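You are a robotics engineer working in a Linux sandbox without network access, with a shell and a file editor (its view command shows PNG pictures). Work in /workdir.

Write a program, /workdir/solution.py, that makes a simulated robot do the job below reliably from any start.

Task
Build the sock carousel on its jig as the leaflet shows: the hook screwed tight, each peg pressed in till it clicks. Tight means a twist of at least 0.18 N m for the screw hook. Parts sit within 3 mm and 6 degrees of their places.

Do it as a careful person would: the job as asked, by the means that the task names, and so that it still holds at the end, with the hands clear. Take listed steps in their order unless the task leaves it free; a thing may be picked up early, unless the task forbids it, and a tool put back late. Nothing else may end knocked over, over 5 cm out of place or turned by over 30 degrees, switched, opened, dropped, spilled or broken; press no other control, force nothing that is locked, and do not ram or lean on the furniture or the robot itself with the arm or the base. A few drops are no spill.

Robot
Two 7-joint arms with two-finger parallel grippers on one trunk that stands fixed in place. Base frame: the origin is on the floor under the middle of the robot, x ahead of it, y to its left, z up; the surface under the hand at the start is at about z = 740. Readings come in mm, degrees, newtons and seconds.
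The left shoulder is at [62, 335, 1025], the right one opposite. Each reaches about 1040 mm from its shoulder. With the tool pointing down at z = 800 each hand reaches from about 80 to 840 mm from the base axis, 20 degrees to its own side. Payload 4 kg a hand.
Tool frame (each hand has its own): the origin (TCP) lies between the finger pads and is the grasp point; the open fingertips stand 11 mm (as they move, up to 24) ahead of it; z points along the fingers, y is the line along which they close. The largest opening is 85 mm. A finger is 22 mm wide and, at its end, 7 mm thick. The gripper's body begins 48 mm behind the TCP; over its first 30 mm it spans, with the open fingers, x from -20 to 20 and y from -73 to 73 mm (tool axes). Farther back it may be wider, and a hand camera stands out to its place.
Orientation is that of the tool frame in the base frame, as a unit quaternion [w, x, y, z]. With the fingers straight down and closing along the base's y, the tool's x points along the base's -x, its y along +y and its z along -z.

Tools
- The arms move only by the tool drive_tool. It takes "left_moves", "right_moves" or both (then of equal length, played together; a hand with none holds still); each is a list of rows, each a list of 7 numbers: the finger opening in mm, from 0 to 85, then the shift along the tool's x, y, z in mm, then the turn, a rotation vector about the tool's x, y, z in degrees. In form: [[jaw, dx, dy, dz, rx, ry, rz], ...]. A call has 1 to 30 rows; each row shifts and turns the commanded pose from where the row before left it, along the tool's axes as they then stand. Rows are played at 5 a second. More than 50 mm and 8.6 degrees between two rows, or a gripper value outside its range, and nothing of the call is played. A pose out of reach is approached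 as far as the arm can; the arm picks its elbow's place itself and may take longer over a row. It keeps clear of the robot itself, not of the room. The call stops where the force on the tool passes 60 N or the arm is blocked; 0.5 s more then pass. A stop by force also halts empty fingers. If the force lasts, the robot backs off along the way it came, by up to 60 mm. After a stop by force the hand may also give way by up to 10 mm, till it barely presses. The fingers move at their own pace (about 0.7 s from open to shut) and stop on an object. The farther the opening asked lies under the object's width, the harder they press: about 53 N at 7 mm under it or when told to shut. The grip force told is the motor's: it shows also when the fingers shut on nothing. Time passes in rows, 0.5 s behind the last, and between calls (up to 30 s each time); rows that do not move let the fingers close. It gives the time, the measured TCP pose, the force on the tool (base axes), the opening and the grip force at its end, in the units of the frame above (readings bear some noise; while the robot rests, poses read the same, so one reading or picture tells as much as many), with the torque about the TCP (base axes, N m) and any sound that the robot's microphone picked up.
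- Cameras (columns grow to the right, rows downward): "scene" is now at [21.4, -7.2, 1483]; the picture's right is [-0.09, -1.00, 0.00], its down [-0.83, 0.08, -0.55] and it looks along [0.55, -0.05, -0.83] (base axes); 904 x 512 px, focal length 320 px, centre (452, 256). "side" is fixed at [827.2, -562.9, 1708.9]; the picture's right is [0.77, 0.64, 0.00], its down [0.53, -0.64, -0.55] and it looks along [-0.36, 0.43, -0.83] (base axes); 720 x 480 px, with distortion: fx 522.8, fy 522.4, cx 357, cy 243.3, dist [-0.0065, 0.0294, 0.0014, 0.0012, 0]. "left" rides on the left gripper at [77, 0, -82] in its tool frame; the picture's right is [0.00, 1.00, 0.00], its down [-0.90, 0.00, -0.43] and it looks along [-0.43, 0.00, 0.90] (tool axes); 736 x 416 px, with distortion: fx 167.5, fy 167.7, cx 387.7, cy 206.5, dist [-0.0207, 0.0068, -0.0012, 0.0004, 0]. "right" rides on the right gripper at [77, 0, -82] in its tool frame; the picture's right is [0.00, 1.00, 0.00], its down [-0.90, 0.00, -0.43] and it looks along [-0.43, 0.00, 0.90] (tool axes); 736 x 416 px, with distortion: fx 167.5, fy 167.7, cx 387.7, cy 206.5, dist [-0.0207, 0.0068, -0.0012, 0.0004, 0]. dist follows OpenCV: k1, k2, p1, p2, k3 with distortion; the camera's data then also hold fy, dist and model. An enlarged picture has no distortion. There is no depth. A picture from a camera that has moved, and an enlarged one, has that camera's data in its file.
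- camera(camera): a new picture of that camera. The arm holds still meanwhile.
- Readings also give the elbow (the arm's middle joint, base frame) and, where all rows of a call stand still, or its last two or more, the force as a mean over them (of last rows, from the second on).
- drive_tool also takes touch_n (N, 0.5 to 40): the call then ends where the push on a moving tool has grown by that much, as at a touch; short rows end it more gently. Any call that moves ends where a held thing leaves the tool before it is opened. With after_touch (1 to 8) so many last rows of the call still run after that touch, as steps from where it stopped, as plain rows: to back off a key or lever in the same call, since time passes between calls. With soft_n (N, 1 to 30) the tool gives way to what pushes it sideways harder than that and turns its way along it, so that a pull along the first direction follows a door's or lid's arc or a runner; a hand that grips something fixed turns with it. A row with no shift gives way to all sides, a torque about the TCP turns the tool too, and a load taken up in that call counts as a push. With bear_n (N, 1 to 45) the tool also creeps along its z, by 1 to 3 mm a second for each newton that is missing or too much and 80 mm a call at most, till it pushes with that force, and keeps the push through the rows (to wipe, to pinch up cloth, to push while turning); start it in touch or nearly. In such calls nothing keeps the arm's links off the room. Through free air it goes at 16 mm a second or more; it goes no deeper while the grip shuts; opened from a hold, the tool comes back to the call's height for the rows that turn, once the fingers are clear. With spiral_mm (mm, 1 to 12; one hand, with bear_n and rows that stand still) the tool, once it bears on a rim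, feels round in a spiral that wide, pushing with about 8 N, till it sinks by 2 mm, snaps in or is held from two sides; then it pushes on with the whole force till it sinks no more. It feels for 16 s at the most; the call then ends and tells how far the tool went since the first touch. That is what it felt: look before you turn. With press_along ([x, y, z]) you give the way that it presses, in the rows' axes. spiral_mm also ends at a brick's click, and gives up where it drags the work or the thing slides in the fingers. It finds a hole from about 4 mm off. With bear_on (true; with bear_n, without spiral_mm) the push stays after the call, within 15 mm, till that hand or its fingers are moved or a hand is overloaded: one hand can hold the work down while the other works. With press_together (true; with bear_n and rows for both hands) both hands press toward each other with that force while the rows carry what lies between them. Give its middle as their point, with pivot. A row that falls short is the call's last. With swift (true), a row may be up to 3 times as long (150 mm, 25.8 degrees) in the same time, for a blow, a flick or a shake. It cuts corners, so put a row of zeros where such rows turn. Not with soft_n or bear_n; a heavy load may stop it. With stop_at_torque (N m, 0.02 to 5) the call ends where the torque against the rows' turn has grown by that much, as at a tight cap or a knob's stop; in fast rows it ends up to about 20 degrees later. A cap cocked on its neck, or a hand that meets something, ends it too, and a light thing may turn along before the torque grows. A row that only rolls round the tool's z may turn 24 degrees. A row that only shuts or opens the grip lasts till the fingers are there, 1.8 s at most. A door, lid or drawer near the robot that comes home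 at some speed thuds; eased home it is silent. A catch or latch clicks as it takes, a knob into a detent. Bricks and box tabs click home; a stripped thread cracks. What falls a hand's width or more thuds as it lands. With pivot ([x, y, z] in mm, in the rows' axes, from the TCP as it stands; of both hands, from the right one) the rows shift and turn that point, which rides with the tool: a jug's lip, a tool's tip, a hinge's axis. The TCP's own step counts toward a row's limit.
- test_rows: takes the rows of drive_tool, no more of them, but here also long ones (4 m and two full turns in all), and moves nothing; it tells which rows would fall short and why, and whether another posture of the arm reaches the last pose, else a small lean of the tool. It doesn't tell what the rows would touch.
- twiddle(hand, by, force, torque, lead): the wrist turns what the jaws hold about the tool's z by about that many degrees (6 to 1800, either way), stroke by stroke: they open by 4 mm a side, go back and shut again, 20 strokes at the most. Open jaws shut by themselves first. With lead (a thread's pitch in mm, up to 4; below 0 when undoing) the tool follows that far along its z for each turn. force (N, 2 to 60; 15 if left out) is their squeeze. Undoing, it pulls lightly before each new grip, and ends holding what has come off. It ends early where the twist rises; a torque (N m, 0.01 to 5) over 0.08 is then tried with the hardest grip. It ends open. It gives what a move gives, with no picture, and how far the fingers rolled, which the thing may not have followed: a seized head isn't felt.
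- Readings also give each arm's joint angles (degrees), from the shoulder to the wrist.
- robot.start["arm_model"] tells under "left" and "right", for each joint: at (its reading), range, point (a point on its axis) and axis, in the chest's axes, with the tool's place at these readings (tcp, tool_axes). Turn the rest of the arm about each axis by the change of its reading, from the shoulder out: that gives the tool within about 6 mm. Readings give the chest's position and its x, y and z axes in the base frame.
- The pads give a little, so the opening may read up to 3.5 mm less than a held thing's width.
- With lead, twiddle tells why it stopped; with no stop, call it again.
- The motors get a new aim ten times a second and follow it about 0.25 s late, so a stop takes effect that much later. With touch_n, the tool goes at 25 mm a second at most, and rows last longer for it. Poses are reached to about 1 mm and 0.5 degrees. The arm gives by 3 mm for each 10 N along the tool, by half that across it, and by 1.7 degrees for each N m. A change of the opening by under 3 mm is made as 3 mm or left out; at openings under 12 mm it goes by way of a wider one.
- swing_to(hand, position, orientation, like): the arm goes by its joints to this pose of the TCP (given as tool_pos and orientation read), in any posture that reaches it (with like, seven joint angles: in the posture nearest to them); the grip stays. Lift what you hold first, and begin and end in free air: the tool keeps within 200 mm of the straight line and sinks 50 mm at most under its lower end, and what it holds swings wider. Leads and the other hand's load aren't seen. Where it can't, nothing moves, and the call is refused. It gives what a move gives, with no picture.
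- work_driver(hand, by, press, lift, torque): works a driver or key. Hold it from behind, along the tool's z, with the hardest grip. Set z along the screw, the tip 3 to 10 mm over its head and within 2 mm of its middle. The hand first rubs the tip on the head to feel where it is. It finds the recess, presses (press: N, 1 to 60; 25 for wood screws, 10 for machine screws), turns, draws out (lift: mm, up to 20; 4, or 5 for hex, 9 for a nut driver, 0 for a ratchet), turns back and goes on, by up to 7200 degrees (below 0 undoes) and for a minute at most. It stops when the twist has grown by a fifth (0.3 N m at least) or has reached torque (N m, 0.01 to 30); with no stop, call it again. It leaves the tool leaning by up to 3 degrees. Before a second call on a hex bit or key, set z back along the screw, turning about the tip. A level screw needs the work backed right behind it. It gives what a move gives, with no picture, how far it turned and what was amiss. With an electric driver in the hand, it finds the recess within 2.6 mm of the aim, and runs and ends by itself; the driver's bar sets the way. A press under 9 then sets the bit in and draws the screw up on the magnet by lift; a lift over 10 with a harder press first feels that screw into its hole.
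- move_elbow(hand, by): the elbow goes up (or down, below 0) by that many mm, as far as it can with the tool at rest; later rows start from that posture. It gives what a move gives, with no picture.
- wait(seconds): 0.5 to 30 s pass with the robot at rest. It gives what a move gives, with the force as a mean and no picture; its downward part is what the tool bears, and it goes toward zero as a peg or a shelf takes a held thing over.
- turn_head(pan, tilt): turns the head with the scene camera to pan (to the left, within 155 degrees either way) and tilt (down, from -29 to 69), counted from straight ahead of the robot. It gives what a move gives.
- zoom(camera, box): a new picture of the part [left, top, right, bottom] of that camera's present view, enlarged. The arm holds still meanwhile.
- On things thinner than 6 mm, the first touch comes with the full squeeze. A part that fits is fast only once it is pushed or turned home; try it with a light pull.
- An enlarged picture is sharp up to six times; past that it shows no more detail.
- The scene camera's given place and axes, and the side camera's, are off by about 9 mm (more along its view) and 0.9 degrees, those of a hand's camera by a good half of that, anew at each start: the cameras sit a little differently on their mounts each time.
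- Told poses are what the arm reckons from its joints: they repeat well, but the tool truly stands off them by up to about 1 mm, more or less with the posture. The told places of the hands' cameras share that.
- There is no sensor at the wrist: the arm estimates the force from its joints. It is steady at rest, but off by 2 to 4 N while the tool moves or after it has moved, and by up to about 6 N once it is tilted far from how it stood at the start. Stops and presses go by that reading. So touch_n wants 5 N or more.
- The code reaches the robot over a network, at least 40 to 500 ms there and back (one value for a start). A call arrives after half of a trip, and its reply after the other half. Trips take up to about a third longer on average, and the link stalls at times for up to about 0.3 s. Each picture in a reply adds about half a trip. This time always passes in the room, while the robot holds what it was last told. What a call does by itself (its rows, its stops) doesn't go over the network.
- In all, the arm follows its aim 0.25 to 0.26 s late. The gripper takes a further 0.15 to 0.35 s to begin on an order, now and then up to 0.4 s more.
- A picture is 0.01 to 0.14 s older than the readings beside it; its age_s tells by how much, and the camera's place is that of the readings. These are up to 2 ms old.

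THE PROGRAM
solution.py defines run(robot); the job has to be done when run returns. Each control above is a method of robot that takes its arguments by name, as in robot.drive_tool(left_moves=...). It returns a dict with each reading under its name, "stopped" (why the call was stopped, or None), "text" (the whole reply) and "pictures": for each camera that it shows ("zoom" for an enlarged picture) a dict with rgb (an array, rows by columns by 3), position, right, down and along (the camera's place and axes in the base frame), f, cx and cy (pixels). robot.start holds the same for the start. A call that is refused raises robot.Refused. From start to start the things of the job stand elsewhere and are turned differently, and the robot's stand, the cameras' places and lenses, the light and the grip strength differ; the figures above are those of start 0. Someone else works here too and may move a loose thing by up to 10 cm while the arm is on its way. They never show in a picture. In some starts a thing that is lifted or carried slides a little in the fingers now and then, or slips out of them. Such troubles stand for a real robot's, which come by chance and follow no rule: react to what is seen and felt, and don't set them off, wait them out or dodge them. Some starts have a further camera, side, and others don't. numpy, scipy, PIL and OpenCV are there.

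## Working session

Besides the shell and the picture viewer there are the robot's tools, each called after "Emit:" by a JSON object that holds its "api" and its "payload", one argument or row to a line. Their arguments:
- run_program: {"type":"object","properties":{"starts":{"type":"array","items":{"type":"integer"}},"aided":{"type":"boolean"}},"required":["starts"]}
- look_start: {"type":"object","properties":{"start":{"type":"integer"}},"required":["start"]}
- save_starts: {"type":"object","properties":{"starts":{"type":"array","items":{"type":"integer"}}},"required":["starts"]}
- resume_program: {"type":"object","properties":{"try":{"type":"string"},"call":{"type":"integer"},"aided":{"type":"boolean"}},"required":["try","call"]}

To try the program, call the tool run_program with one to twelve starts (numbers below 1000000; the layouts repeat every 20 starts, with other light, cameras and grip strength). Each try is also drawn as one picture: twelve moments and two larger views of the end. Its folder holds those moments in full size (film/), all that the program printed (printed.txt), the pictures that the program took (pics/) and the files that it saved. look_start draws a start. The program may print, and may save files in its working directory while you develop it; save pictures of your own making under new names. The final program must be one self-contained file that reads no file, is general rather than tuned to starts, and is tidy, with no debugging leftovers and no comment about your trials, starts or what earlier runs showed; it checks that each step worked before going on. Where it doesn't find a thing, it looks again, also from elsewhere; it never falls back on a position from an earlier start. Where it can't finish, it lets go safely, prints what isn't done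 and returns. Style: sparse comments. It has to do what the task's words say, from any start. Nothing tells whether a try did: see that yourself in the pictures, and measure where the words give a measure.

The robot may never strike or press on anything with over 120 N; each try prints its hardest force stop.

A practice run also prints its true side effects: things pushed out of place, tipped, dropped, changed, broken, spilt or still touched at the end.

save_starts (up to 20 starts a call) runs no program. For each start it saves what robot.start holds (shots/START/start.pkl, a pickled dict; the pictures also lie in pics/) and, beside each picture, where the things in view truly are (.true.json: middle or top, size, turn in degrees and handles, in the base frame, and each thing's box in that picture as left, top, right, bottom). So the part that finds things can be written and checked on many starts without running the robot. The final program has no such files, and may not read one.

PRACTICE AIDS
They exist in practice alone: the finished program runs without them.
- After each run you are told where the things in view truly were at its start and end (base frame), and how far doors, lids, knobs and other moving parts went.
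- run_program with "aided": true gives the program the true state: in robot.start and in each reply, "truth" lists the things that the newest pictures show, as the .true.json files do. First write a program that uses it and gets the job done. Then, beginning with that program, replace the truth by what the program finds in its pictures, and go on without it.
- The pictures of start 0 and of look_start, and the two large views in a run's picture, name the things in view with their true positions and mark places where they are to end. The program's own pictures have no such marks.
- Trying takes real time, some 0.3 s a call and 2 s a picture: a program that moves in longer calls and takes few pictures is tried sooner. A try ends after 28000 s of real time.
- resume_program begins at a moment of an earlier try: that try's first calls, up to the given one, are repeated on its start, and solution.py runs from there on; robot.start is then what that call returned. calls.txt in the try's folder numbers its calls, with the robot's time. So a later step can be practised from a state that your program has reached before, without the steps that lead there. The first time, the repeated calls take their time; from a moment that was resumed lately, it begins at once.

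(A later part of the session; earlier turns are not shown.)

```bash
cd /workdir && cat src/d_view.py src/e_hand.py
```

```text
# ---------------------------------------------------------------- pictures

class View:
    """An enlarged picture from a hand's camera; `mask` holds what stands in the way."""

    def __init__(self, picture, hand):
        self.rgb, self.f, self.hand = picture["rgb"], picture["f"], hand
        self.centre = np.array([picture["cx"], picture["cy"]]) - 0.5
        self.size = np.array(self.rgb.shape[1::-1])
        self.tone = cv2.GaussianBlur(self.rgb.astype(np.float32), (0, 0), 0.9)
        self.told = shift(*picture["position"])
        axes = np.c_[picture["right"], picture["down"], picture["along"]]
        self.told[:3, :3] = Rotation.from_matrix(axes).as_matrix()
        self.tool = self.told @ inv(CAMERA)
        self.mask = Shape()

    @property
    def pose(self):
        return self.told @ self.hand.mount

    @property
    def eye(self):
        return self.pose[:3, 3]

    def behind(self, shape):
        """The same picture, with the shape in the way as well."""
        view = copy(self)
        view.mask = Shape().add(self.mask).add(shape, edges=False)
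        return view

    def project(self, points):
        q = (points - self.eye) @ self.pose[:3, :3]
        return self.centre + self.f * q[..., :2] / np.maximum(q[..., 2:], 1.0)

    def inside(self, pixels, border=3):
        return ((pixels > border) & (pixels < self.size - 1 - border)).all(-1)

    def sample(self, image, pixels):
        flat = pixels.reshape(len(pixels), -1, 2).astype(np.float32)
        parts = [cv2.remap(image, flat[k:k + 20000], None, cv2.INTER_LINEAR, borderMode=cv2.BORDER_REPLICATE)
                 for k in range(0, len(flat), 20000)]
        return np.concatenate(parts).reshape(pixels.shape[:-1] + image.shape[2:])

    def visible(self, shape, T):
        """Edge points of the shape at T that can be seen, in the shape's own frame."""
        eye = apply(inv(T), self.eye)
        points, tangents = shape.edges(eye)
        world = apply(T, points)
        keep = self.inside(self.project(world)) & ~shape.hides(eye, points)
        keep &= ~self.mask.hides(self.eye, world, 0.3)
        keep &= np.abs((unit(points - eye) * tangents).sum(1)) < 0.97
        return np.flatnonzero(keep), points[keep], tangents[keep]

    def normals(self, points, tangents):
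        pixels = self.project(points)
        t = unit(self.project(points + 0.2 * tangents) - pixels)
        return pixels, np.stack([-t[..., 1], t[..., 0]], -1)

    def find_edges(self, points, tangents, reach):
        """Looks across each edge, `reach` mm either way, for the picture's nearest strong edge."""
        pixels, normals = self.normals(points, tangents)
        scale = self.f / ((points - self.eye) @ self.pose[:3, 2])
        span = np.maximum(reach * scale, 2.0)[:, None]
        n = int(min(span.max(), 70)) + 2
        steps = np.arange(-n, n + 1.0)
        across = pixels[:, None] + steps[:, None] * normals[:, None]
        along = np.stack([normals[:, 1], -normals[:, 0]], -1)[:, None]
        tone = sum(self.sample(self.tone, across + k * along) for k in (-1.5, 0, 1.5)) / 3
        slope = np.linalg.norm(tone[:, 2:] - tone[:, :-2], axis=2) / 2 / (tone.mean((1, 2))[:, None] + 25)
        mid, steps = slope[:, 1:-1], steps[2:-2]
        peak = (mid >= slope[:, :-2]) & (mid > slope[:, 2:]) & (np.abs(steps) <= span)
        worth = peak * np.minimum(mid, 0.12) * np.exp(-(steps / span) ** 2)
        best, row = worth.argmax(1), np.arange(len(points))
        a, b, c = slope[row, best], slope[row, best + 1], slope[row, best + 2]
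        offset = steps[best] + np.clip((a - c) / np.minimum(2 * (a - 2 * b + c), -1e-9), -1, 1)
        weight = np.clip((b - 0.012) / 0.04, 0, 1) * (worth[row, best] > 0)
        return pixels + offset[:, None] * normals, normals / scale[:, None], weight

    def region(self, shape, T):
        """Rows and columns of pixels that show the shape at T."""
        rows, columns = np.nonzero(shape.outline(lambda points: self.project(apply(T, points)), self.size))
        some = np.linspace(0, len(rows) - 1, min(len(rows), 4999)).astype(int)
        rows, columns = rows[some], columns[some]
        rays = unit(np.c_[np.c_[columns, rows] - self.centre, np.full(len(some), self.f)]) @ self.pose[:3, :3].T
        own = shape.depth(apply(inv(T), self.eye), rays @ T[:3, :3], 0.2)
        seen = own < self.mask.depth(self.eye, rays)
        return rows[seen], columns[seen]

    def explained(self, shape, T):
        """How much of the picture's edges within its outline the shape accounts for, and of how much."""
        own = self.region(shape, T)
        _, points, tangents = self.visible(shape, T)
        drawn = np.ones(self.size[::-1], np.uint8)
        for along in np.linspace(-0.8, 0.8, 7):
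            u, v = np.round(self.project(apply(T, points + along * tangents))).astype(int).T
            drawn[np.clip(v, 0, self.size[1] - 1), np.clip(u, 0, self.size[0] - 1)] = 0
        scale = self.f / np.linalg.norm(T[:3, 3] - self.eye)
        near = cv2.distanceTransform(drawn, cv2.DIST_L2, 3) < 1.6 + 0.7 * scale
        strength = self.contrast[own]
        return np.array([(strength * near[own]).sum(), strength.sum()])

    @cached_property
    def contrast(self):
        slope = np.linalg.norm(np.dstack(np.gradient(self.tone, axis=(0, 1))), axis=2)
        slope /= cv2.blur(self.tone.mean(2), (9, 9)) + 25
        return ramp(slope - cv2.GaussianBlur(slope, (0, 0), 3), 0.015, 0.06)

    @cached_property
    def tints(self):
        """How much each pixel is of each of the kit's colours, from 0 to 1."""
        tone = self.tone + 2
        light = tone.mean(2)
        dull = (np.ptp(tone, axis=2) < 0.22 * light) & (light > 30) & (light < 150)
        dark = 80.0
        if dull.mean() > 0.15:
            tone = tone / np.median(tone[dull] / light[dull, None], axis=0)
            dark = np.median(light[dull])
        r, g, b = np.moveaxis(tone / (light[..., None] + 8), 2, 0)
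        grey = 1 - ramp(np.abs(r - b), 0.14, 0.26)
        return {"teal": ramp(np.minimum(g, b) - r, 0.05, 0.13),
                "white": grey * ramp(np.log(light / dark), 0.1, 0.75),
                "wood": ramp(r - b, 0.05, 0.2) * ramp(light / dark, 1.0, 1.4),
                "red": ramp((r - g) - 1.3 * (g - b), 0.08, 0.2) * ramp(r - g, 0.15, 0.3),
                "yellow": ramp((g - b) - 1.3 * (r - g), 0.1, 0.22) * ramp(g - b, 0.25, 0.4)}


def colour_share(views, shape, T, colour):
    tints = np.concatenate([view.tints[colour][view.region(shape, T)] for view in views])
    return tints.mean() if len(tints) > 20 else 0.0


def coloured(views, kind, T):
    if kind.colour == "white":      # in shadow it looks like the table
        return colour_share(views, kind.shape, T, "teal") < 0.25
    return colour_share(views, kind.shape, T, kind.colour) > 0.5


def solve(stage, spread, reaches):
    """Fits parameters so that model edges meet picture edges.

    stage(v) sets the cameras and returns (view, shape, pose) triples; `spread` is how far each
    parameter may be expected to be from zero. Returns v and the share of edges that were met.
    """
    spread = np.asarray(spread, float)
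    v = np.zeros(len(spread))
    share = 0.0
    for reach in reaches:
        pairs = []
        for view, shape, T in stage(v):
            _, points, tangents = view.visible(shape, T)
            if len(points):
                pairs.append((points, *view.find_edges(apply(T, points), tangents @ T[:3, :3].T, reach)))
            else:
                pairs.append((points, np.zeros((0, 2)), np.zeros((0, 2)), np.zeros(0)))
        weight = np.concatenate([pair[3] for pair in pairs])
        if len(weight) < 12:
            return v, 0.0

        def misses(u):
            return np.concatenate([((view.project(apply(T, points)) - pixels) * normals).sum(1)
                                   for (view, _, T), (points, pixels, normals, _) in zip(stage(u), pairs)])

        miss = misses(v)
        slopes = np.stack([(misses(v + 0.01 * e) - miss) / 0.01 for e in np.eye(len(v))], 1)
        step, left = np.zeros(len(v)), miss
        for soft in (reach, reach / 2, reach / 4, reach / 4):
            w = weight / (1 + (left / soft) ** 2) ** 2 / max(reach / 2, 0.5) ** 2
            step = -np.linalg.solve(slopes.T @ (slopes * w[:, None]) + np.diag(spread ** -2),
                                    slopes.T @ (w * miss) + v / spread ** 2)
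            left = miss + slopes @ step
        v = v + step
        share = np.mean((weight > 0.15) & (np.abs(left) < max(reach / 2, 0.4)))
    stage(v)
    return v, share


SURE = 0.45     # the score from which a match is believed
FLAT = (20, 20, 0, 0, 0, 20)
COARSE = (8, 6, 4, 3, 2, 2)
FINE = (4, 3, 2, 1.5, 1, 0.7, 0.5)


def fit(views, shape, T, spread=FLAT, reaches=FINE):
    """Refines the pose T; `spread` is the freedom along and about the shape's own axes."""
    spread = np.asarray(spread, float)
    free = np.eye(6)[spread > 0]
    v, share = solve(lambda u: [(view, shape, T @ nudge(u @ free)) for view in views], spread[spread > 0], reaches)
    return T @ nudge(v @ free), share


def match(views, shape, T, spread=FLAT, reaches=FINE):
    """A fit with a score, up to 1, that also counts the picture's edges which the shape leaves unexplained."""
    T, share = fit(views, shape, T, spread, reaches)
    explained, of = sum(view.explained(shape, T) for view in views)
    return share * np.sqrt(min(explained / (of * shape.detail + 1e-6), 1)), T


def best_lie(views, lies, ground, reaches):
    """The score, the lie and the ground pose that suit the pictures best near `ground`."""
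    tried = [(*match(views, lie.shape, ground @ turn(z=twin), FLAT, reaches), lie)
             for lie in lies for twin in lie.twins]
    score, ground, lie = max(tried, key=lambda entry: entry[0])
    return score, lie, ground


# ---------------------------------------------------------------- the hands

WRIST, UPPER_ARM, FOREARM = 310.0, 421.0, 314.0
NEAR, FAR = 275.0, 722.0
PARKED = [-30, 15, -10, 95, 2, 71, -10]


class Mishap(Exception):
    """A step went wrong, perhaps at a spot; a new look and another attempt may mend it."""

    def __init__(self, text, spot=None):
        super().__init__(text)
        self.spot = spot


class Blocked(Mishap):
    """A hand can't get somewhere, but nothing has changed."""


def clicks_in(reply):
    return str(reply.get("heard")).count("snap")


class Hand:
    def __init__(self, robot, side):
        self.robot, self.side = robot, side
        self.sign = 1 if side == "left" else -1
        self.shoulder = np.array([62.0, 335.0 * self.sign, 1025.0])
        self.lens = robot.start["pictures"][side]
        self.reply = robot.start
        self.aim = self.pose
        self.jaw = 85.0
        self.mount = np.eye(4)      # how the camera truly sits
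        self.bias = np.eye(4)       # from the pose that the camera gives to the one that is read
        self.jig = None             # the jig as this hand sees it
        self.part = self.hold = None
        self.clicks = 0
        self.misses = 0             # how often the held part failed to go in
        self.failed = []            # tool poses at which something went wrong

    def read(self, name):
        return self.reply[f"{self.side}_{name}"]

    @property
    def pose(self):
        w, x, y, z = self.read("orientation")
        T = shift(*self.read("tool_pos"))
        T[:3, :3] = Rotation.from_quat([x, y, z, w]).as_matrix()
        return T

    @property
    def gap(self):
        return round(self.read("finger_gap"))

    @property
    def force(self):
        return np.array(self.read("force"))

    def posture(self, T):
        """The wrist's distance from the shoulder, its bend and its roll, with the elbow up."""
        x, y, z = T[:3, :3].T
        way = T[:3, 3] - WRIST * z - self.shoulder
        reach, (c, s) = np.linalg.norm(way), way[:2] / np.hypot(*way[:2])
        pitch = np.arcsin(way[2] / reach) - np.arccos(np.clip(
            (reach ** 2 + FOREARM ** 2 - UPPER_ARM ** 2) / (2 * reach * FOREARM), -1, 1))
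        bend = np.arccos(np.clip(z @ [c * np.cos(pitch), s * np.cos(pitch), np.sin(pitch)], -1, 1))
        ahead = np.array([c, s, -0.6])
        return reach, np.degrees(bend), np.degrees(np.arctan2(ahead @ y, ahead @ x))

    def strain(self, T):
        reach, bend, roll = self.posture(T)
        if not (NEAR < reach < FAR and bend < 112 and abs(roll) < 168):
            return np.inf
        return (2 * ramp(reach, 670, FAR) ** 2 + 2 * ramp(-reach, -350, -NEAR) + ramp(bend, 95, 112)
                + ramp(abs(roll), 110, 168))

    def doubt(self, T):
        return 2.5 * sum(distance < 25 and angle < 12 for distance, angle in (apart(T, U) for U in self.failed))

    def within_reach(self, T):
        way = T[:3, 3] - WRIST * T[:3, 2] - self.shoulder
        reach = np.linalg.norm(way)
        if reach > FAR:
            return shift(*way[:2] * (np.sqrt(FAR ** 2 - way[2] ** 2) / np.hypot(*way[:2]) - 1)) @ T
        return shift(*way * max(NEAR / reach - 1, 0)) @ T

    def rows(self, poses, step=48.0, spin=8.4):
        """Rows through the poses and the aim after each; rounding is carried into the next row."""
        rows, aims, last = [], [self.aim], self.aim
        for goal in poses:
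            way, swing = goal[:3, 3] - last[:3, 3], rotvec(inv(last) @ goal)
            n = int(max(1, np.ceil(np.linalg.norm(way) / step), np.ceil(np.linalg.norm(swing) / spin)))
            for part in np.arange(1, n + 1) / n:
                move = inv(aims[-1]) @ shift(*way * part) @ last @ turn(*swing * part)
                row = np.r_[move[:3, 3].round(1), rotvec(move).round(2)]
                rows.append([self.jaw, *row.tolist()])
                aims.append(aims[-1] @ nudge(row))
            last = goal
        return rows, aims

    def can(self, poses):
        rows, _ = self.rows(poses[::-(len(poses) // 28 + 1)][::-1], 1000, 170)
        return "would fall short" not in self.robot.test_rows(**{f"{self.side}_moves": rows})["text"]

    def drive(self, rows, **options):
        self.reply = self.robot.drive_tool(**{f"{self.side}_moves": rows}, **options)
        self.clicks += clicks_in(self.reply)
        return self.reply

    def swing(self, T, joints):
        x, y, z, w = Rotation.from_matrix(T[:3, :3]).as_quat().tolist()
        self.reply = self.robot.swing_to(hand=self.side, position=T[:3, 3].tolist(), orientation=[w, x, y, z],
                                         like=joints)
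        self.aim = self.pose

    def go(self, *poses, step=48.0, spin=8.4, **options):
        """Moves through the poses; False where it was stopped or fell short."""
        rows, aims = self.rows(poses, step, spin)
        for part in np.array_split(np.arange(len(rows)), -(-len(rows) // 30)):
            reply = self.drive([rows[k] for k in part], **options)
            first, self.aim = aims[part[0]], aims[part[-1] + 1]
            if reply["stopped"] or "out of reach" in reply["text"]:
                if "row's line" in str(reply["stopped"]) and len(poses) == 1:
                    way = unit(self.aim[:3, 3] - first[:3, 3])
                    self.aim = shift(*way * (way @ (self.pose - self.aim)[:3, 3])) @ self.aim
                else:
                    self.aim = self.pose
                self.check_hold()
                return False
        self.check_hold()
        return True

    def rise(self, height, step=15.0):
        return self.go(shift(z=height) @ self.aim, step=step)

    def settle(self, T):
        """Comes to the pose more closely than a single move does."""
        self.go(T @ inv(self.pose) @ self.aim, step=4)
        for gain in (0.5, 1, 1, 1):
            miss = (T - self.pose)[:2, 3]
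            if np.hypot(*miss) < 0.35:
                break
            aim = shift(*gain * miss) @ self.aim
            self.go(shift(0, 3, 4) @ aim, shift(z=2) @ aim, aim, step=1.7)

    def pause(self):
        self.drive([[self.jaw, 0, 0, 0, 0, 0, 0]] * 2)

    def grip(self, jaw):
        self.jaw = float(jaw)
        self.drive([[self.jaw, 0, 0, 0, 0, 0, 0]])

    def check_hold(self):
        if self.part and (self.gap < self.hold.width - 4 or "left the tool" in str(self.reply["stopped"])):
            name, self.part = self.part.kind.name, None
            raise Mishap(f"the {name} isn't in the {self.side} hand")

    def release(self, jaw):
        self.part = None
        self.grip(jaw)

    @property
    def load(self):
        """The held part in the tool's frame."""
        return self.part.kind.shape.moved(inv(self.hold.pose)) if self.part else Shape()

    def look(self, points, border=8.0):
        """An enlarged picture that takes in the points, with a border in mm."""
        size = np.array(self.lens["rgb"].shape[1::-1])
        q = apply(inv(self.pose @ CAMERA @ self.mount), points)
        scale = self.lens["f"] / np.maximum(q[:, 2:], 20)
        pixels = scale * q[:, :2] + [self.lens["cx"], self.lens["cy"]]
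        low, high = (pixels - scale * border).min(0), (pixels + scale * border).max(0)
        return self.zoom((low + high) / 2, ((high - low) / size).max())

    def zoom(self, middle, share):
        size = np.array(self.lens["rgb"].shape[1::-1])
        half = size / 2 * np.clip(share, 1 / 6, 0.9)
        middle = np.clip(middle, half, size - half)
        box = np.round(np.r_[middle - half, middle + half]).astype(int).tolist()
        view = View(self.robot.zoom(camera=self.side, box=box)["pictures"]["zoom"], self)
        view.mask.add(gripper_shape(self.gap, False), view.tool).add(self.load, view.tool, False)
        self.bias = inv(view.tool) @ self.pose
        return view
```

```bash
cd /workdir && cat src/f_find.py src/g_plan.py
```

```text
# ---------------------------------------------------------------- finding things

CELL = 2.5
GROUND = np.stack(np.meshgrid(np.arange(80, 980, CELL), np.arange(-720, 720, CELL)), -1)


def footprint(shape, T, half):
    return shape.outline(lambda points: apply(T, points)[:, :2] / CELL + half, (2 * half + 1,) * 2)


def grown(mask, mm):
    return cv2.dilate(mask, cv2.getStructuringElement(cv2.MORPH_ELLIPSE, (2 * int(mm / CELL) + 1,) * 2))


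class Survey:
    """Pictures of the table from above, merged into ground plans."""

    def __init__(self, views):
        self.views = views
        self.known = Shape()

    def plan(self, colour, height):
        points = np.dstack([GROUND, np.full(GROUND.shape[:2], TABLE + height)])
        total, weight = np.zeros(GROUND.shape[:2], np.float32), 1e-6
        for view in self.views:
            pixels = view.project(points)
            free = 1 - Shape().add(view.mask).add(self.known).outline(view.project, view.size)
            steep = unit(view.eye - points)[..., 2] ** 12
            w = view.sample(cv2.erode(free, None).astype(np.float32), pixels) * view.inside(pixels) * steep
            total += w * view.sample(view.tints[colour].astype(np.float32), pixels)
            weight = weight + w
        return (total / weight).astype(np.float32)

    def search(self, colour, height, shape, yaws, count=1, rim=None):
        """The best places on the table for the shape, with their scores."""
        plan = self.plan(colour, height)
        half = int((np.linalg.norm(shape.cloud[:, :2], axis=1).max() + 30) / CELL)
        best, turned = np.full(plan.shape, -1.0), np.zeros(plan.shape)
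        for yaw in yaws:
            own = footprint(shape, turn(z=yaw), half)
            band = footprint(rim, turn(z=yaw), half) if rim else grown(own, 13) - grown(own, 3)
            score = cv2.filter2D(plan, -1, own / own.sum() - band / band.sum(), borderType=cv2.BORDER_CONSTANT)
            turned[score > best] = yaw
            best = np.maximum(best, score)
        found = []
        for _ in range(count):
            cell = np.unravel_index(best.argmax(), best.shape)
            T = shift(*GROUND[cell], TABLE) @ turn(z=turned[cell])
            found.append((best[cell], T))
            taken = shape.outline(lambda p: (apply(T, p)[:, :2] - GROUND[0, 0]) / CELL, best.shape[::-1])
            best[(grown(taken, 15) > 0) | (np.linalg.norm(GROUND - GROUND[cell], axis=2) < 20)] = -1
        return found

    def showing(self, shape, T, count=1):
        """The pictures that show the shape at T best."""
        points = apply(T, shape.cloud)

        def worth(view):
            seen = view.inside(view.project(points)) & ~view.mask.hides(view.eye, points)
            seen &= ~self.known.hides(view.eye, points, -3)
            return seen.mean() ** 2 * view.f / np.linalg.norm(view.eye - T[:3, 3]) ** 2
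        return sorted(self.views, key=worth, reverse=True)[:count]

    def refine(self, shape, T, spread=FLAT, count=1):
        return fit(self.showing(shape, T, count), shape, T, spread, COARSE)

    def jig(self):
        (score, T), = self.search("wood", 12, board_shape(), range(-45, 45, 3))
        T, share = self.refine(JIG, T @ turn(z=45), (20, 20, 5, 0, 0, 10))
        return T if score > 0.4 and share > 0.3 else None

    def rest(self):
        (score, T), = self.search("wood", 70, REST, range(0, 180, 4))
        return self.refine(REST, T)[0] if score > 0.4 else None

    def leaflet(self):
        foot, front = Shape(), Shape()
        foot.block(2, 22, -210, 210, 0, 1)
        front.block(-22, -2, -210, 210, 0, 1)
        (score, T), = self.search("white", 0, foot, range(-50, 51, 2), rim=front)
        return self.refine(LEAFLET, T, count=3)[0] if score > 0.25 else None

    def pegs(self, rest):
        """The pegs that stand in the rest."""
        found = []
        for hole in HOLES:
            views = self.showing(HEAD, rest @ hole)
            share, colour = max((colour_share(views, HEAD, rest @ hole, colour), colour) for colour in SLOTS)
            if share > 0.4:
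                found.append(Part(KINDS[colour], rest @ hole))
        return found

    def lying(self, wanted):
        """Parts that lie on the table, as many of each kind as `wanted` lists at the most."""
        guesses = []
        for kind in dict.fromkeys(wanted):
            for lie in (lie for lie in kind.lies if lie.yaws):
                for score, ground in self.search(kind.colour, lie.height, lie.shape, lie.yaws, 6):
                    if score > 0.42:
                        edges, _, ground = best_lie(self.showing(lie.shape, ground), [lie], ground, COARSE)
                        guesses.append((score + edges, Part(kind, ground @ lie.pose, lie)))
        found, wanted = [], list(wanted)
        for score, part in sorted(guesses, key=lambda guess: -guess[0]):
            if score > 0.85 and part.kind in wanted and not any(overlap(part, other) for other in found):
                wanted.remove(part.kind)
                found.append(part)
        return found


def overlap(a, b):
    points = apply(inv(b.pose) @ a.pose, a.kind.shape.cloud)
    return np.mean(b.kind.shape.clearance(points) < 5) > 0.3


def carve(views, colour, points, alike):
    """Which points may, and which seem to, lie in something of this colour other than the things `alike`."""
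    seen, agree, fresh = np.zeros((3, len(points)))
    for view in views:
        pixels = view.project(points)
        clear = view.inside(pixels) & ~view.mask.hides(view.eye, points, 1.0)
        tinted = clear & (view.sample(view.tints[colour].astype(np.float32), pixels) > 0.35)
        known = cv2.dilate(alike.outline(view.project, view.size), None, iterations=3)
        seen += clear
        agree += tinted
        fresh += tinted & (view.sample(known, pixels) == 0)
    may = agree >= 0.8 * seen
    return may, may & (fresh >= 2)


def lattice(low, high, step):
    return np.stack(np.meshgrid(*[np.arange(a, b, step) for a, b in zip(low, high)], indexing="ij"), -1)


def lumps(grid, solid):
    """The connected sets of solid points, the largest first."""
    labels, count = ndimage.label(solid.reshape(grid.shape[:3]), np.ones((3, 3, 3)))
    sizes = np.bincount(labels.ravel(), minlength=count + 1)[1:]
    return [grid[labels == k + 1] for k in np.argsort(-sizes)[:8] if sizes[k] >= 5]


def traces(views, colour, alike):
    """Spots, on the table or up on something, where an unknown thing of this colour seems to be."""
    grid = lattice((*GROUND[0, 0], TABLE + 4), (*GROUND[-1, -1], TABLE + 150), 7)
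    return [lump.mean(0) for lump in lumps(grid, carve(views, colour, grid.reshape(-1, 3), alike)[1])]


def likely_poses(shape, grid, may, lump, count):
    """Poses in which the shape covers the lump and keeps to where it may be, found by random climbs."""
    rng, step = np.random.default_rng(0), grid[0, 0, 1, 2] - grid[0, 0, 0, 2]
    middle = shape.cloud.mean(0)
    own = lattice(shape.cloud.min(0) - 30, shape.cloud.max(0) + 30, 2)
    gaps = np.maximum(shape.clearance(own.reshape(-1, 3)), 0).reshape(own.shape[:3])
    body, lump = rng.choice(own[gaps == 0], 120) - middle, rng.choice(lump, 120)
    outside = ndimage.distance_transform_edt(~may.reshape(grid.shape[:3])) * step

    def read(field, cells):
        return ndimage.map_coordinates(field, np.moveaxis(cells, -1, 0), order=1, mode="nearest").mean(1)

    def cost(turns, places):
        R = turns.as_matrix()
        world = body @ R.transpose(0, 2, 1) + places[:, None]
        inner = (lump - places[:, None]) @ R + middle
        return (read(outside, (world - grid[0, 0, 0]) / step) + np.maximum(TABLE - world[..., 2], 0).mean(1)
                + 0.5 * read(gaps, (inner - own[0, 0, 0]) / 2))

    turns, places = Rotation.from_quat(rng.normal(size=(200, 4))), np.tile(lump.mean(0), (200, 1))
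    costs = cost(turns, places)
    for size in np.geomspace(1, 0.05, 250):
        tried = (Rotation.from_rotvec(rng.normal(0, 0.5 * size, (200, 3))) * turns,
                 places + rng.normal(0, 7 * size, (200, 3)))
        new = cost(*tried)
        better = (new < costs)[:, None]
        turns = Rotation.from_quat(np.where(better, tried[0].as_quat(), turns.as_quat()))
        places, costs = np.where(better, tried[1], places), np.minimum(new, costs)
    poses = []
    for k in np.argsort(costs):
        T = shift(*places[k]) @ turn(*turns[int(k)].as_rotvec(degrees=True)) @ shift(*-middle)
        if len(poses) < count and all(apart(T, U)[0] > 8 or apart(T, U)[1] > 18 for U in poses):
            poses.append(T)
    return poses


def stray_pose(views, kind, spot, alike):
    """The score and the pose of a part that lies in any way near the spot."""
    grid = lattice((*spot[:2] - 100, TABLE + 1.5), (*spot[:2] + 100, TABLE + 200), 3)
    may, seems = carve(views, kind.colour, grid.reshape(-1, 3), alike)
    found = lumps(grid, seems)
    if not found:
        return 0.0, None
    lump = max(found, key=lambda points: len(points) ** 0.5 / (25 + np.linalg.norm(points.mean(0) - spot)))
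    free = (6, 6, 6, 12, 12, 12)
    rough = [match(views[::2], kind.shape, T, free, COARSE) for T in likely_poses(kind.shape, grid, may, lump, 24)]
    rough.sort(key=lambda entry: -entry[0])
    return max((match(views, kind.shape, T, free) for _, T in rough[:4]), key=lambda entry: entry[0])


# ---------------------------------------------------------------- planning

HOVER = 60.0    # how far over a grip the hand stops to look
BACK = 70.0     # how far the hands draw back from a part that they pass


def spare(room, tools, gap, load=np.zeros((0, 3))):
    """The least room, in mm, that the gripper and its load have to spare at these tool poses."""
    points, needs = gripper_cloud(round(gap))
    points, needs = np.vstack([points, load]), np.r_[needs, np.full(len(load), 3.0)]
    world = np.vstack([apply(T, points) for T in tools])
    gaps = np.minimum(room.clearance(world), world[:, 2] - TABLE)
    return (gaps.reshape(len(tools), -1) - needs).min()


def cheapest(options):
    """Of (cost, check, value), the value that is cheapest once its slow check is added, and that cost."""
    found, least = None, np.inf
    for cost, check, value in sorted(options, key=lambda option: option[0]):
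        if cost >= least:
            break
        cost += check()
        if cost < least:
            found, least = value, cost
    return found, least


class Stance:
    """A hand that comes from above to hold a part at a pose with a grip."""

    def __init__(self, hand, pose, grip, room, hover=HOVER):
        self.hand, self.pose, self.grip, self.room, self.hover = hand, pose, grip, room, hover
        self.tool = pose @ grip.pose
        self.above = shift(z=hover) @ self.tool
        self.jaw = min(grip.width + 20, 82)
        self.strain = np.inf
        lean = tilt(self.tool @ FLIP)
        if lean < 33:
            self.strain = max(hand.strain(self.tool), hand.strain(self.above)) + (lean / 20) ** 2 + grip.cost / 2
            self.strain += hand.doubt(self.tool)

    @cached_property
    def squeeze(self):
        """A cost for want of room. It also narrows the opening where that helps."""
        width = self.grip.width
        tools = [shift(z=z) @ self.tool for z in (3, 18, 38, self.hover)]
        shut = spare(self.room, tools[:1], width)
        if shut < 0:
            return np.inf
        costs = {}
        for more, cost in ((22, 0.0), (14, 0.1), (8, 0.6)) if width else ((0, 0.0),):
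            free = min(shut, spare(self.room, tools, width + more))
            costs[width + more] = cost + 2 * ramp(-free, -3.2, 0) if free >= 0 else np.inf
            if free > 3.2:
                break
        self.jaw = min(costs, key=costs.get)
        return costs[self.jaw]


def stances(hand, poses, grips, room, hover=HOVER):
    made = (Stance(hand, pose, grip, room, hover) for pose in poses for grip in grips)
    return [stance for stance in made if stance.strain < np.inf]


def easiest(options):
    return cheapest((stance.strain, lambda s=stance: s.squeeze, stance) for stance in options)[0]


def direct(takes, gives):
    """The best of the stances for picking up that also serves for setting down, and the cost of both."""
    onward = {}
    for give in gives:
        onward.setdefault((give.hand, give.grip), []).append(give)
    return cheapest((take.strain + give.strain, lambda t=take, g=give: t.squeeze + g.squeeze, take)
                    for take in takes for give in onward.get((take.hand, take.grip), ()))


def route(hand, goal, room):
    """Poses to the goal that rise no higher than needed and keep the wrist off its stops, or None."""
    start = hand.aim
    gap = hand.gap if hand.part else max(hand.gap, hand.jaw)
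    load = hand.load.cloud
    enough = min(16, spare(room, [start], gap, load), spare(room, [goal], gap, load)) - 1.5
    rolled = -hand.sign * hand.read("joint angles")[6]

    def rolls(poses):
        return np.unwrap([rolled] + [hand.posture(T)[2] for T in [start, *poses]], period=360)[1:]

    extra = min((0, 360, -360), key=lambda more: np.abs(rolls(between(start, goal, more))).max() + abs(more) / 99)
    for height in np.arange(min(start[2, 3], goal[2, 3]), TABLE + 480, 25):
        A, B = (shift(z=max(height - T[2, 3], 0)) @ T for T in (start, goal))
        poses = [hand.within_reach(T) for T in between(start, A) + between(A, B, extra) + between(B, goal)] or [goal]
        middles = [shift(*(T - U)[:3, 3] / 2) @ U for T, U in zip([start, *poses], poses)]
        if spare(room, poses + middles, gap, load) >= enough:
            return poses
    return None


def passing_jaws(hold, grip):
    """Openings with which one hand can let go and the other take hold, or None where they'd clash."""
    far = shift(z=TABLE + 1000)
    jaws = []
    for mine, other in ((hold, grip), (grip, hold)):
        room = Shape().add(gripper_shape(other.width), far @ other.pose)
        tools = [far @ mine.pose @ shift(z=-back) for back in (0, 20, 45)]
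        jaws.append(next((mine.width + more for more in (22, 12) if spare(room, tools, mine.width + more) > 0), None))
    return jaws if all(jaws) else None


def meeting(giver, hold, taker, grip, room, x):
    """The part's pose in the air at which the hands can best pass it, and the cost."""
    a, b = hold.pose[:3, 2], grip.pose[:3, 2]
    across = unit(a - b)
    up = -unit(a + b + 0.01 * hold.pose[:3, 0])
    up = unit(up - across * (up @ across))
    R = np.eye(4)
    R[:3, :3] = [taker.sign * np.cross(across, up), taker.sign * across, up]
    R = R @ shift(*-(hold.pose + grip.pose)[:3, 3] / 2)
    pitches = range(0, 360, 30) if a @ b < -0.6 else (0, 25, -25)
    options = []
    for y, z, pitch in product(range(-250, 251, 100), range(110, 380, 45), pitches):
        T = shift(x, y, TABLE + z) @ turn(y=pitch) @ R
        ways = [(hand, own.width, [T @ own.pose, T @ own.pose @ shift(z=-BACK)])
                for hand, own in ((giver, hold), (taker, grip))]
        cost = z / 150 + sum(max(map(hand.strain, tools)) + hand.doubt(tools[0]) for hand, _, tools in ways)
        options.append((cost, lambda w=ways: 0 if all(spare(room, t, g + 22) > 25 for _, g, t in w) else np.inf, T))
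    return cheapest(options)


def crowding(group):
    """A cost for want of room, with the hands in these stances at once."""
    cost = sum(stance.squeeze for stance in group)
    if len(group) == 2:
        a, b = group
        crossed = a.hand.sign * (a.tool - b.tool)[1, 3] < 0
        if crossed or spare(Shape().add(gripper_shape(0), a.tool), [b.tool], 0) < 25:
            return np.inf
        cost += sum(abs(stance.hand.posture(stance.tool)[2]) for stance in group) / 180
    return cost
```

```bash
cd /workdir && sed -n 1,400p src/h_job.py
```

```text
# ---------------------------------------------------------------- the job

TIGHT = 0.55    # N m as read, which leaves room for the reading's error
PATIENCE = 14   # attempts at one step


class GiveUp(Exception):
    """The job can't be finished."""


def sits(views, kind, goal, expected=False):
    """Whether the pictures show a part in its seat. One that is expected may be partly hidden."""
    score, T = match(views, kind.shape, goal, (2, 2, 3, 2, 2, 4), (6, *FINE))
    return within(kind, T, goal) and (score > 0.3 if expected else score > SURE and coloured(views, kind, T))


def within(kind, T, goal):
    heights = (apply(T, kind.shape.cloud) - apply(goal, kind.shape.cloud))[:, 2]
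    return np.abs(heights).max() < kind.slack and np.linalg.norm((T - goal)[:2, 3]) < 5


class Bench:
    """What stands on the table, and moves among it."""

    def __init__(self, robot):
        self.robot = robot
        self.hands = [Hand(robot, "left"), Hand(robot, "right")]
        self.jig = self.rest = self.leaflet = None
        self.seats = carousel()
        self.loose = []
        self.doubted = []       # spots where a part wasn't what it had seemed from above

    def other(self, hand):
        return self.hands[hand is self.hands[0]]

    def holder(self):
        return next((hand for hand in self.hands if hand.part), None)

    def room(self, hand, without=None, colour=None):
        """All that stands on the table but one part or seat, or only what has the colour."""
        jig = self.jig if hand.jig is None else hand.jig
        things = [(JIG, jig, "wood"), (REST, self.rest, "wood"), (LEAFLET, self.leaflet, "white")]
        things += [(part.kind.shape, part.pose, part.kind.colour) for part in self.loose if part is not without]
        things += [(seat.kind.shape, jig @ seat.place, seat.kind.colour)
                   for seat in self.seats if seat.filled and seat is not without]
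        s = Shape()
        for shape, T, own in things:
            if T is not None and colour in (None, own):
                s.add(shape, T, False)
        return s

    def masked(self, views, without=None):
        return [view.behind(self.room(view.hand, without)) for view in views]

    def travel(self, hand, goal, *onward, alone=True):
        """Goes to the goal; False, with no move, where that or the poses after it can't be reached."""
        other = self.other(hand)
        if alone:
            self.park(other)
        poses = route(hand, goal, self.room(hand).add(gripper_shape(other.gap), other.pose).add(other.load, other.pose))
        if poses is None or not hand.can([*poses, *onward]):
            return False
        if not hand.go(*poses):
            raise Mishap(f"the {hand.side} hand was stopped on its way")
        hand.aim = hand.pose
        return True

    def approach(self, stance, alone=True):
        if not self.travel(stance.hand, stance.above, stance.tool, alone=alone):
            stance.hand.failed.append(stance.tool)
            raise Blocked(f"the {stance.hand.side} hand can't get there that way")

    def park(self, hand):
        """Takes the hand out of the way, and its arm back into the usual posture."""
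        goal = downward(430, 480 * hand.sign, 1020, 180 + 30 * hand.sign)
        if apart(hand.pose, goal)[0] > 30 and not self.travel(hand, goal, alone=False):
            hand.go(hand.within_reach(shift(z=max(1060 - hand.aim[2, 3], 0)) @ hand.aim), step=20)
        elif np.abs(np.subtract(hand.read("joint angles"), PARKED))[:6].max() < 100:
            return
        hand.swing(goal, PARKED)

    def overhead(self, stations):
        """Pictures straight down from high over the table."""
        views = []
        for hand in self.hands:
            for x, y in stations:
                poses = [downward(x, y * hand.sign, 1080, yaw) for yaw in (90, -90)]
                if self.travel(hand, min(poses, key=lambda T: apart(T, hand.pose)[1] + 20 * hand.strain(T))):
                    views.append(hand.zoom((hand.lens["cx"], 0), 0.6))
        return views

    def circle(self, hand, middle, points):
        """Pictures of the points from all round."""
        room, views = self.room(hand), []
        outward = np.degrees(np.arctan2(*(middle - hand.shoulder)[1::-1]))
        sense = np.sign(hand.posture(hand.pose)[2]) or 1
        for roll, lean in zip(np.linspace(140, -140, 7) * sense, (18, -15, 15, -20, 0, 20, -15)):
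            for distance, share in product((250, 320), (1, 0.5, 0, -0.5)):
                T = turn(z=outward + 180 + roll) @ turn(y=lean * share) @ FLIP @ CAMERA
                T = hand.within_reach(shift(*middle - T[:3, 3]) @ T @ shift(z=-distance) @ inv(CAMERA))
                if spare(room, [T], 85, hand.load.cloud) > 20 and hand.posture(T)[1] < 112 and self.travel(hand, T):
                    views.append(hand.look(points, 15))
                    break
        if len(views) < 3:
            raise Mishap(f"the {hand.side} hand finds too few places to look from")
        return views

    def viewer(self, spot):
        return min(self.hands, key=lambda hand: np.linalg.norm(spot - hand.shoulder) + 250 * bool(hand.part))

    def calibrate(self, hand):
        """Finds how the hand's camera truly sits, from pictures of the jig."""
        views = self.circle(hand, apply(self.jig, (0, 0, 50)), apply(self.jig, JIG.cloud))
        views = [view.behind(REST.moved(self.rest)) for view in views]

        def stage(v):
            hand.mount, hand.jig = nudge(v[:6]), self.jig @ nudge(v[6:])
            return [(view, JIG, hand.jig) for view in views]

        spread = (5, 5, 7, 0.6, 0.6, 0.6, 12, 12, 3, 0.2, 0.2, 3)
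        if solve(stage, spread, (12, 10, 8, 6, 4, 3, 2, 1.5, 1, 0.7, 0.7))[1] < 0.35:
            hand.mount, hand.jig = np.eye(4), None
            raise Mishap(f"the {hand.side} camera doesn't show the jig clearly")

    def survey(self):
        """Finds all that is on the table, looking from more places while something is missing."""
        views, reviewed, self.loose = [], False, []
        for stations in (((480, 80), (480, 380)), ((620, 250), (420, 210)), ((640, 430), (420, 470))):
            views += self.overhead(stations)
            if self.find_stands(views):
                if any(hand.jig is None for hand in self.hands):
                    for hand in self.hands[::-1]:
                        self.calibrate(hand)
                    self.find_stands(views)
                elif not reviewed:
                    views += self.review()
                reviewed = True
                self.find_parts(views)
                self.hunt(views)
                if not self.missing():
                    return
        if not reviewed:
            raise Mishap("the jig, the peg rest or the leaflet isn't seen")

    def find_stands(self, views):
        survey, seen = Survey(views), self.hands[0].jig
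        jig = survey.jig() if seen is None else seen
        if jig is None:
            return False
        self.jig = shift(*jig[:2, 3], TABLE) @ turn(z=45 + wrap(heading(jig) - 45, 90))
        survey.known = self.built()
        rest, leaflet = survey.rest(), survey.leaflet()
        self.rest = self.rest if rest is None else rest
        self.leaflet = self.leaflet if leaflet is None else leaflet
        return self.rest is not None and self.leaflet is not None

    def built(self):
        s = JIG.moved(self.jig)
        for seat in self.seats:
            if seat.filled:
                s.add(seat.kind.shape, self.jig @ seat.place, False)
        return s

    def missing(self):
        """The kinds of the parts that are still needed and haven't been found."""
        wanted = [seat.kind for seat in self.seats if not seat.filled]
        for part in self.loose + [hand.part for hand in self.hands if hand.part]:
            if part.kind in wanted:
                wanted.remove(part.kind)
        return wanted

    def find_parts(self, views):
        """Finds the parts that stand in the rest or lie on the table in a usual way."""
        def trusted(parts):
            return [part for part in parts if all(np.linalg.norm(part.middle - spot) > 25 for spot in self.doubted)]

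        survey = Survey(views)
        survey.known = self.built()
        self.loose = trusted(survey.pegs(self.rest))
        survey.known.add(REST, self.rest).add(LEAFLET, self.leaflet)
        self.loose += trusted(survey.lying(self.missing()))

    def hunt(self, views):
        """Looks from all round at whatever has the colour of a missing part."""
        for kind in dict.fromkeys(self.missing()):
            spots = traces(self.masked(views), kind.colour, self.room(self.hands[0], colour=kind.colour))
            for spot in spots[:self.missing().count(kind) + 2]:
                if kind in self.missing():
                    self.study(kind, spot)

    def study(self, kind, spot):
        hand = self.viewer(spot)
        reach = np.ptp(kind.shape.cloud, axis=0).max() / 2 + 10
        views = self.masked(self.circle(hand, spot, spot + reach * np.vstack([np.eye(3), -np.eye(3)])))
        score, T = stray_pose(views, kind, spot, self.room(hand, colour=kind.colour))
        if score > SURE and coloured(views, kind, T):
            if kind.shape is COVER and tilt(T) > 90:
                T = T @ shift(z=10) @ turn(x=180)
            seat = next((seat for seat in self.open_seats()
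                         if seat.kind is kind and within(kind, T, hand.jig @ seat.place)), None)
            if seat:
                seat.fill(True)
            else:
                self.loose.append(Part(kind, T))

    def open_seats(self):
        """The seats that the present step may have filled, and those whose parts nothing holds down yet."""
        now = next(seat.kind for seat in self.seats if not seat.done)
        last = next((seat.kind for seat in self.seats[::-1] if seat.filled), None)
        return [seat for seat in self.seats if (seat.kind is now and not seat.done and now.shape is not HOOK)
                or (seat.kind is last and last.shape in (HUB, ARM))]

    def review(self):
        """Sees which of the open seats hold their parts, and returns the pictures."""
        middle = apply(self.jig, (0, 0, 95))
        hand = self.viewer(middle)
        views = self.circle(hand, middle, [apply(self.jig @ turn(z=a), (150, 0, 95)) for a in range(0, 360, 90)])
        for seat in self.open_seats():
            seat.fill(sits(self.masked(views, seat), seat.kind, hand.jig @ seat.place, seat.filled))
        return views


class Carrier(Bench):
    """Picks parts up, passes them from hand to hand and sets them down."""

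    def seat_stances(self, hand, seat, grips):
        goals = [hand.jig @ seat.place @ turn(z=a) for a in seat.kind.turns]
        return stances(hand, goals, grips, self.room(hand), seat.kind.entry + 14)

    def takes(self, part, more=Shape()):
        grips = part.grips()
        return [take for hand in self.hands
                for take in stances(hand, [part.pose], grips, self.room(hand, part).add(more))]

    def gives(self, seat):
        return [give for hand in self.hands for give in self.seat_stances(hand, seat, seat.kind.grips)]

    def best_pass(self, giver, hold, gives):
        """The other hand's grip, the openings and the part's pose for passing it on, and the cost."""
        taker, room = self.other(giver), self.room(giver)
        by_grip = {}
        for give in sorted(gives, key=lambda give: give.strain):
            if give.hand is taker:
                by_grip.setdefault(give.grip, []).append(give)
        usable = ((grip, jaws) for grip, options in by_grip.items()
                  if (jaws := passing_jaws(hold, grip)) and easiest(options))
        best, least = None, np.inf
        for grip, jaws in islice(usable, 8):
            pose, cost = meeting(giver, hold, taker, grip, room, max(self.jig[0, 3] - 60, 400))
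            if cost + grip.cost < least:
                best, least = (grip, jaws, pose), cost + grip.cost
        return best, least

    def plan_pick(self, seat, parts):
        """The part to pick up for the seat and the stance for it, leaving suitable parts for its like."""
        parts = parts or [part for part in self.loose if part.kind is seat.kind]
        seats = [seat] + [s for s in self.seats if s.kind is seat.kind and not s.filled and s is not seat]
        takes, gives = [self.takes(part) for part in parts], [self.gives(s) for s in seats[:len(parts)]]
        costs = [[min(direct(mine, ends)[1], 12) for mine in takes] for ends in gives]
        first = linear_sum_assignment(costs)[1][0] if parts else None
        in_the_way = [np.linalg.norm(part.middle[:2] - self.jig[:2, 3]) < 170 and not part.lie for part in parts]
        for k in sorted(range(len(parts)), key=lambda k: (not in_the_way[k], k != first)):
            take = direct(takes[k], gives[0])[0] or self.indirect(takes[k], gives[0])
            if take:
                return parts[k], take
        raise Mishap(f"no {seat.kind.name} is seen where a hand can get at it")

    def indirect(self, takes, gives):
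        """The best pick for passing the part to the other hand, or else for setting it down elsewhere."""
        free = (take for take in sorted(takes, key=lambda take: take.strain) if take.squeeze < np.inf)
        return cheapest((take.strain + take.squeeze + 0.25,
                         lambda t=take: min(self.best_pass(t.hand, t.grip, gives)[1] / 4, 5), take)
                        for take in islice(free, 20))[0]

    def sight(self, hand, part, lies):
        """Looks closely at a loose part and corrects its pose; returns by how much."""
        kind, before = part.kind, part.pose
        views = self.masked([hand.look(apply(part.pose, kind.shape.cloud), 14)], part)
        if part.lie:
            ground = part.pose @ inv(part.lie.pose)
            ground[2, 3] = hand.jig[2, 3]
            score, lie, ground = best_lie(views, lies, ground, (8, 6, *FINE))
            pose = ground @ lie.pose
        else:
            lie, spot = None, shift(*part.middle)
            score, T = match(views, kind.shape.moved(inv(spot) @ before), spot, (10, 10, 1.5, 0, 0, 10))
            pose = T @ inv(spot) @ before
        if score < SURE or not coloured(views, kind, pose):
            raise Mishap(f"the {kind.name} isn't where it was", part.middle)
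        part.pose, part.lie = pose, lie
        return max(apart(before, pose))

    def grasp(self, plan):
        """Grips the part that plan() names, planning anew if it lies otherwise than thought."""
        for _ in range(4):
            part, take = plan()
            if take is None:
                break
            hand, grip = take.hand, take.grip
            hand.jaw = take.jaw
            self.approach(take)
            if self.sight(hand, part, part.kind.lies) > 8:
                continue
            tool = part.pose @ grip.pose @ hand.bias
            hand.go(shift(z=HOVER - 8) @ tool)
            hand.go(tool, step=8, touch_n=8)
            if (hand.pose - tool)[2, 3] > 3:
                hand.failed.append(tool)
                raise Mishap(f"the fingers met something on the way to the {part.kind.name}", part.middle)
            if self.sight(hand, part, [part.lie]) > 6:
                raise Mishap(f"the {part.kind.name} has moved")
            hand.grip(0)
            if abs(hand.gap - grip.width) > 4:
                hand.release(take.jaw)
                hand.failed.append(tool)
                raise Mishap(f"the fingers didn't shut squarely on the {part.kind.name}", part.middle)
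            self.loose.remove(part)
            hand.part, hand.hold, hand.misses = part, Grip(grip.pose, grip.width), 0
            return hand
        raise Mishap(f"the {part.kind.name} can't be gripped", part.middle)

    def fetch(self, plan):
        hand = self.grasp(plan)
        kind = hand.part.kind
        if not hand.rise(max(HOVER, kind.entry + 25)):
            hand.release(min(hand.gap + 14, 85))
            raise Mishap(f"the {kind.name} didn't come up")
        self.check_held(hand)
        return hand

    def check_held(self, hand):
        """Measures how the part sits in the fingers."""
        held, spread = hand.load, (1.5, 0.7, 4, 1, 4, 2)
        view = hand.look(apply(hand.pose, held.cloud), 14)
        view.mask = gripper_shape(hand.gap, False).moved(view.tool)
        score, T = match([view], held, view.tool, spread)
        if score < 0.65:
            starts = [view.tool @ nudge((x, 0, z, 0, a, 0)) for x, z, a in product((0, -7, 7), (0, 7), (0, -14, 14))]
            score, T = max((match([view], held, start, spread) for start in starts), key=lambda entry: entry[0])
        if score > SURE:
            hand.hold.pose = hand.hold.pose @ inv(T) @ view.tool

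    def set_down(self, hand):
        """Lays the held part on a free spot of the table, within reach of both hands if there is one."""
        part, room = hand.part, self.room(hand)
        spots = np.array([(self.jig[0, 3] + x, self.jig[1, 3] + y, TABLE + 8)
                          for x in range(-40, 160, 45) for y in range(-450, 451, 45)])
        needed = np.ptp(part.kind.shape.cloud, axis=0).max() / 2 + 35
        free = room.clearance(spots, needed + 40) - needed
        lowest = max(hand.load.cloud[:, 2].max(), finger_reach(hand.gap) + 2)
        ways = [(lie.pose, lie, 0) for lie in part.kind.lies if lie.yaws]
        ways.append((downward(0, 0, lowest) @ inv(hand.hold.pose), None, 5))
        options = []
        for (x, y, _), width in zip(spots[free > 0], free[free > 0]):
            far = max(np.hypot(*(h.shoulder[:2] - (x, y))) for h in self.hands)
            for (pose, lie, more), yaw in product(ways, range(0, 360, 30)):
                for stance in stances(hand, [shift(x, y, hand.jig[2, 3]) @ turn(z=yaw) @ pose], [hand.hold], room):
                    cost = stance.strain + more + 4 * ramp(far, 600, 850) - width / 40
                    options.append((cost, lambda s=stance: s.squeeze, (stance, lie)))
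        found, _ = cheapest(options)
        if found is None:
            raise GiveUp(f"there is no room to set the {part.kind.name} down")
        stance, part.lie = found
        self.approach(stance)
        hand.go(shift(z=-3) @ stance.tool @ hand.bias, step=4, touch_n=6)
        hand.release(stance.jaw)
        part.pose = stance.pose
        self.loose.append(part)
        hand.rise(HOVER)
        if not part.lie:
            raise Mishap(f"the {part.kind.name} may have tipped over")

    def make_way(self):
        """Moves parts that the carousel's arms would hem in while they can still be reached."""
        arms = Shape()
        for seat in self.seats:
            if seat.kind.shape is ARM and not seat.filled:
                arms.add(ARM, self.jig @ seat.place, False)
        for part in [part for part in self.loose if part.lie and arms.solids]:
            if not easiest(self.takes(part, arms)) and easiest(self.takes(part)):
                self.set_down(self.fetch(lambda: (part, easiest(self.takes(part)))))

    def pass_on(self, giver, seat):
        """Gives the part to the other hand, in a grip that suits the seat. False where there is none."""
        taker, part = self.other(giver), giver.part
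        plan, _ = self.best_pass(giver, giver.hold, self.seat_stances(taker, seat, seat.kind.grips))
        if plan is None:
            return False
        grip, (opening, jaw), pose = plan
        for hand, tool, back in ((giver, pose @ giver.hold.pose, 0), (taker, pose @ grip.pose, BACK)):
            if not self.travel(hand, tool @ shift(z=-back), tool @ shift(z=back - BACK), alone=hand is giver):
                hand.failed.append(tool)
                raise Blocked(f"the hands can't meet to pass the {part.kind.name}")
            taker.jaw = jaw
        self.check_held(giver)
        pose = giver.pose @ inv(giver.bias) @ inv(giver.hold.pose)
        view = taker.look(apply(pose, part.kind.shape.cloud)).behind(gripper_shape(giver.gap).moved(giver.pose))
        pose, share = fit([view], part.kind.shape, pose, (2, 2, 2, 1, 1, 1))
        tool = pose @ grip.pose @ taker.bias
        near = share > 0.35 and taker.go(tool @ shift(z=10 - BACK)) and taker.go(tool, step=6, touch_n=8)
```

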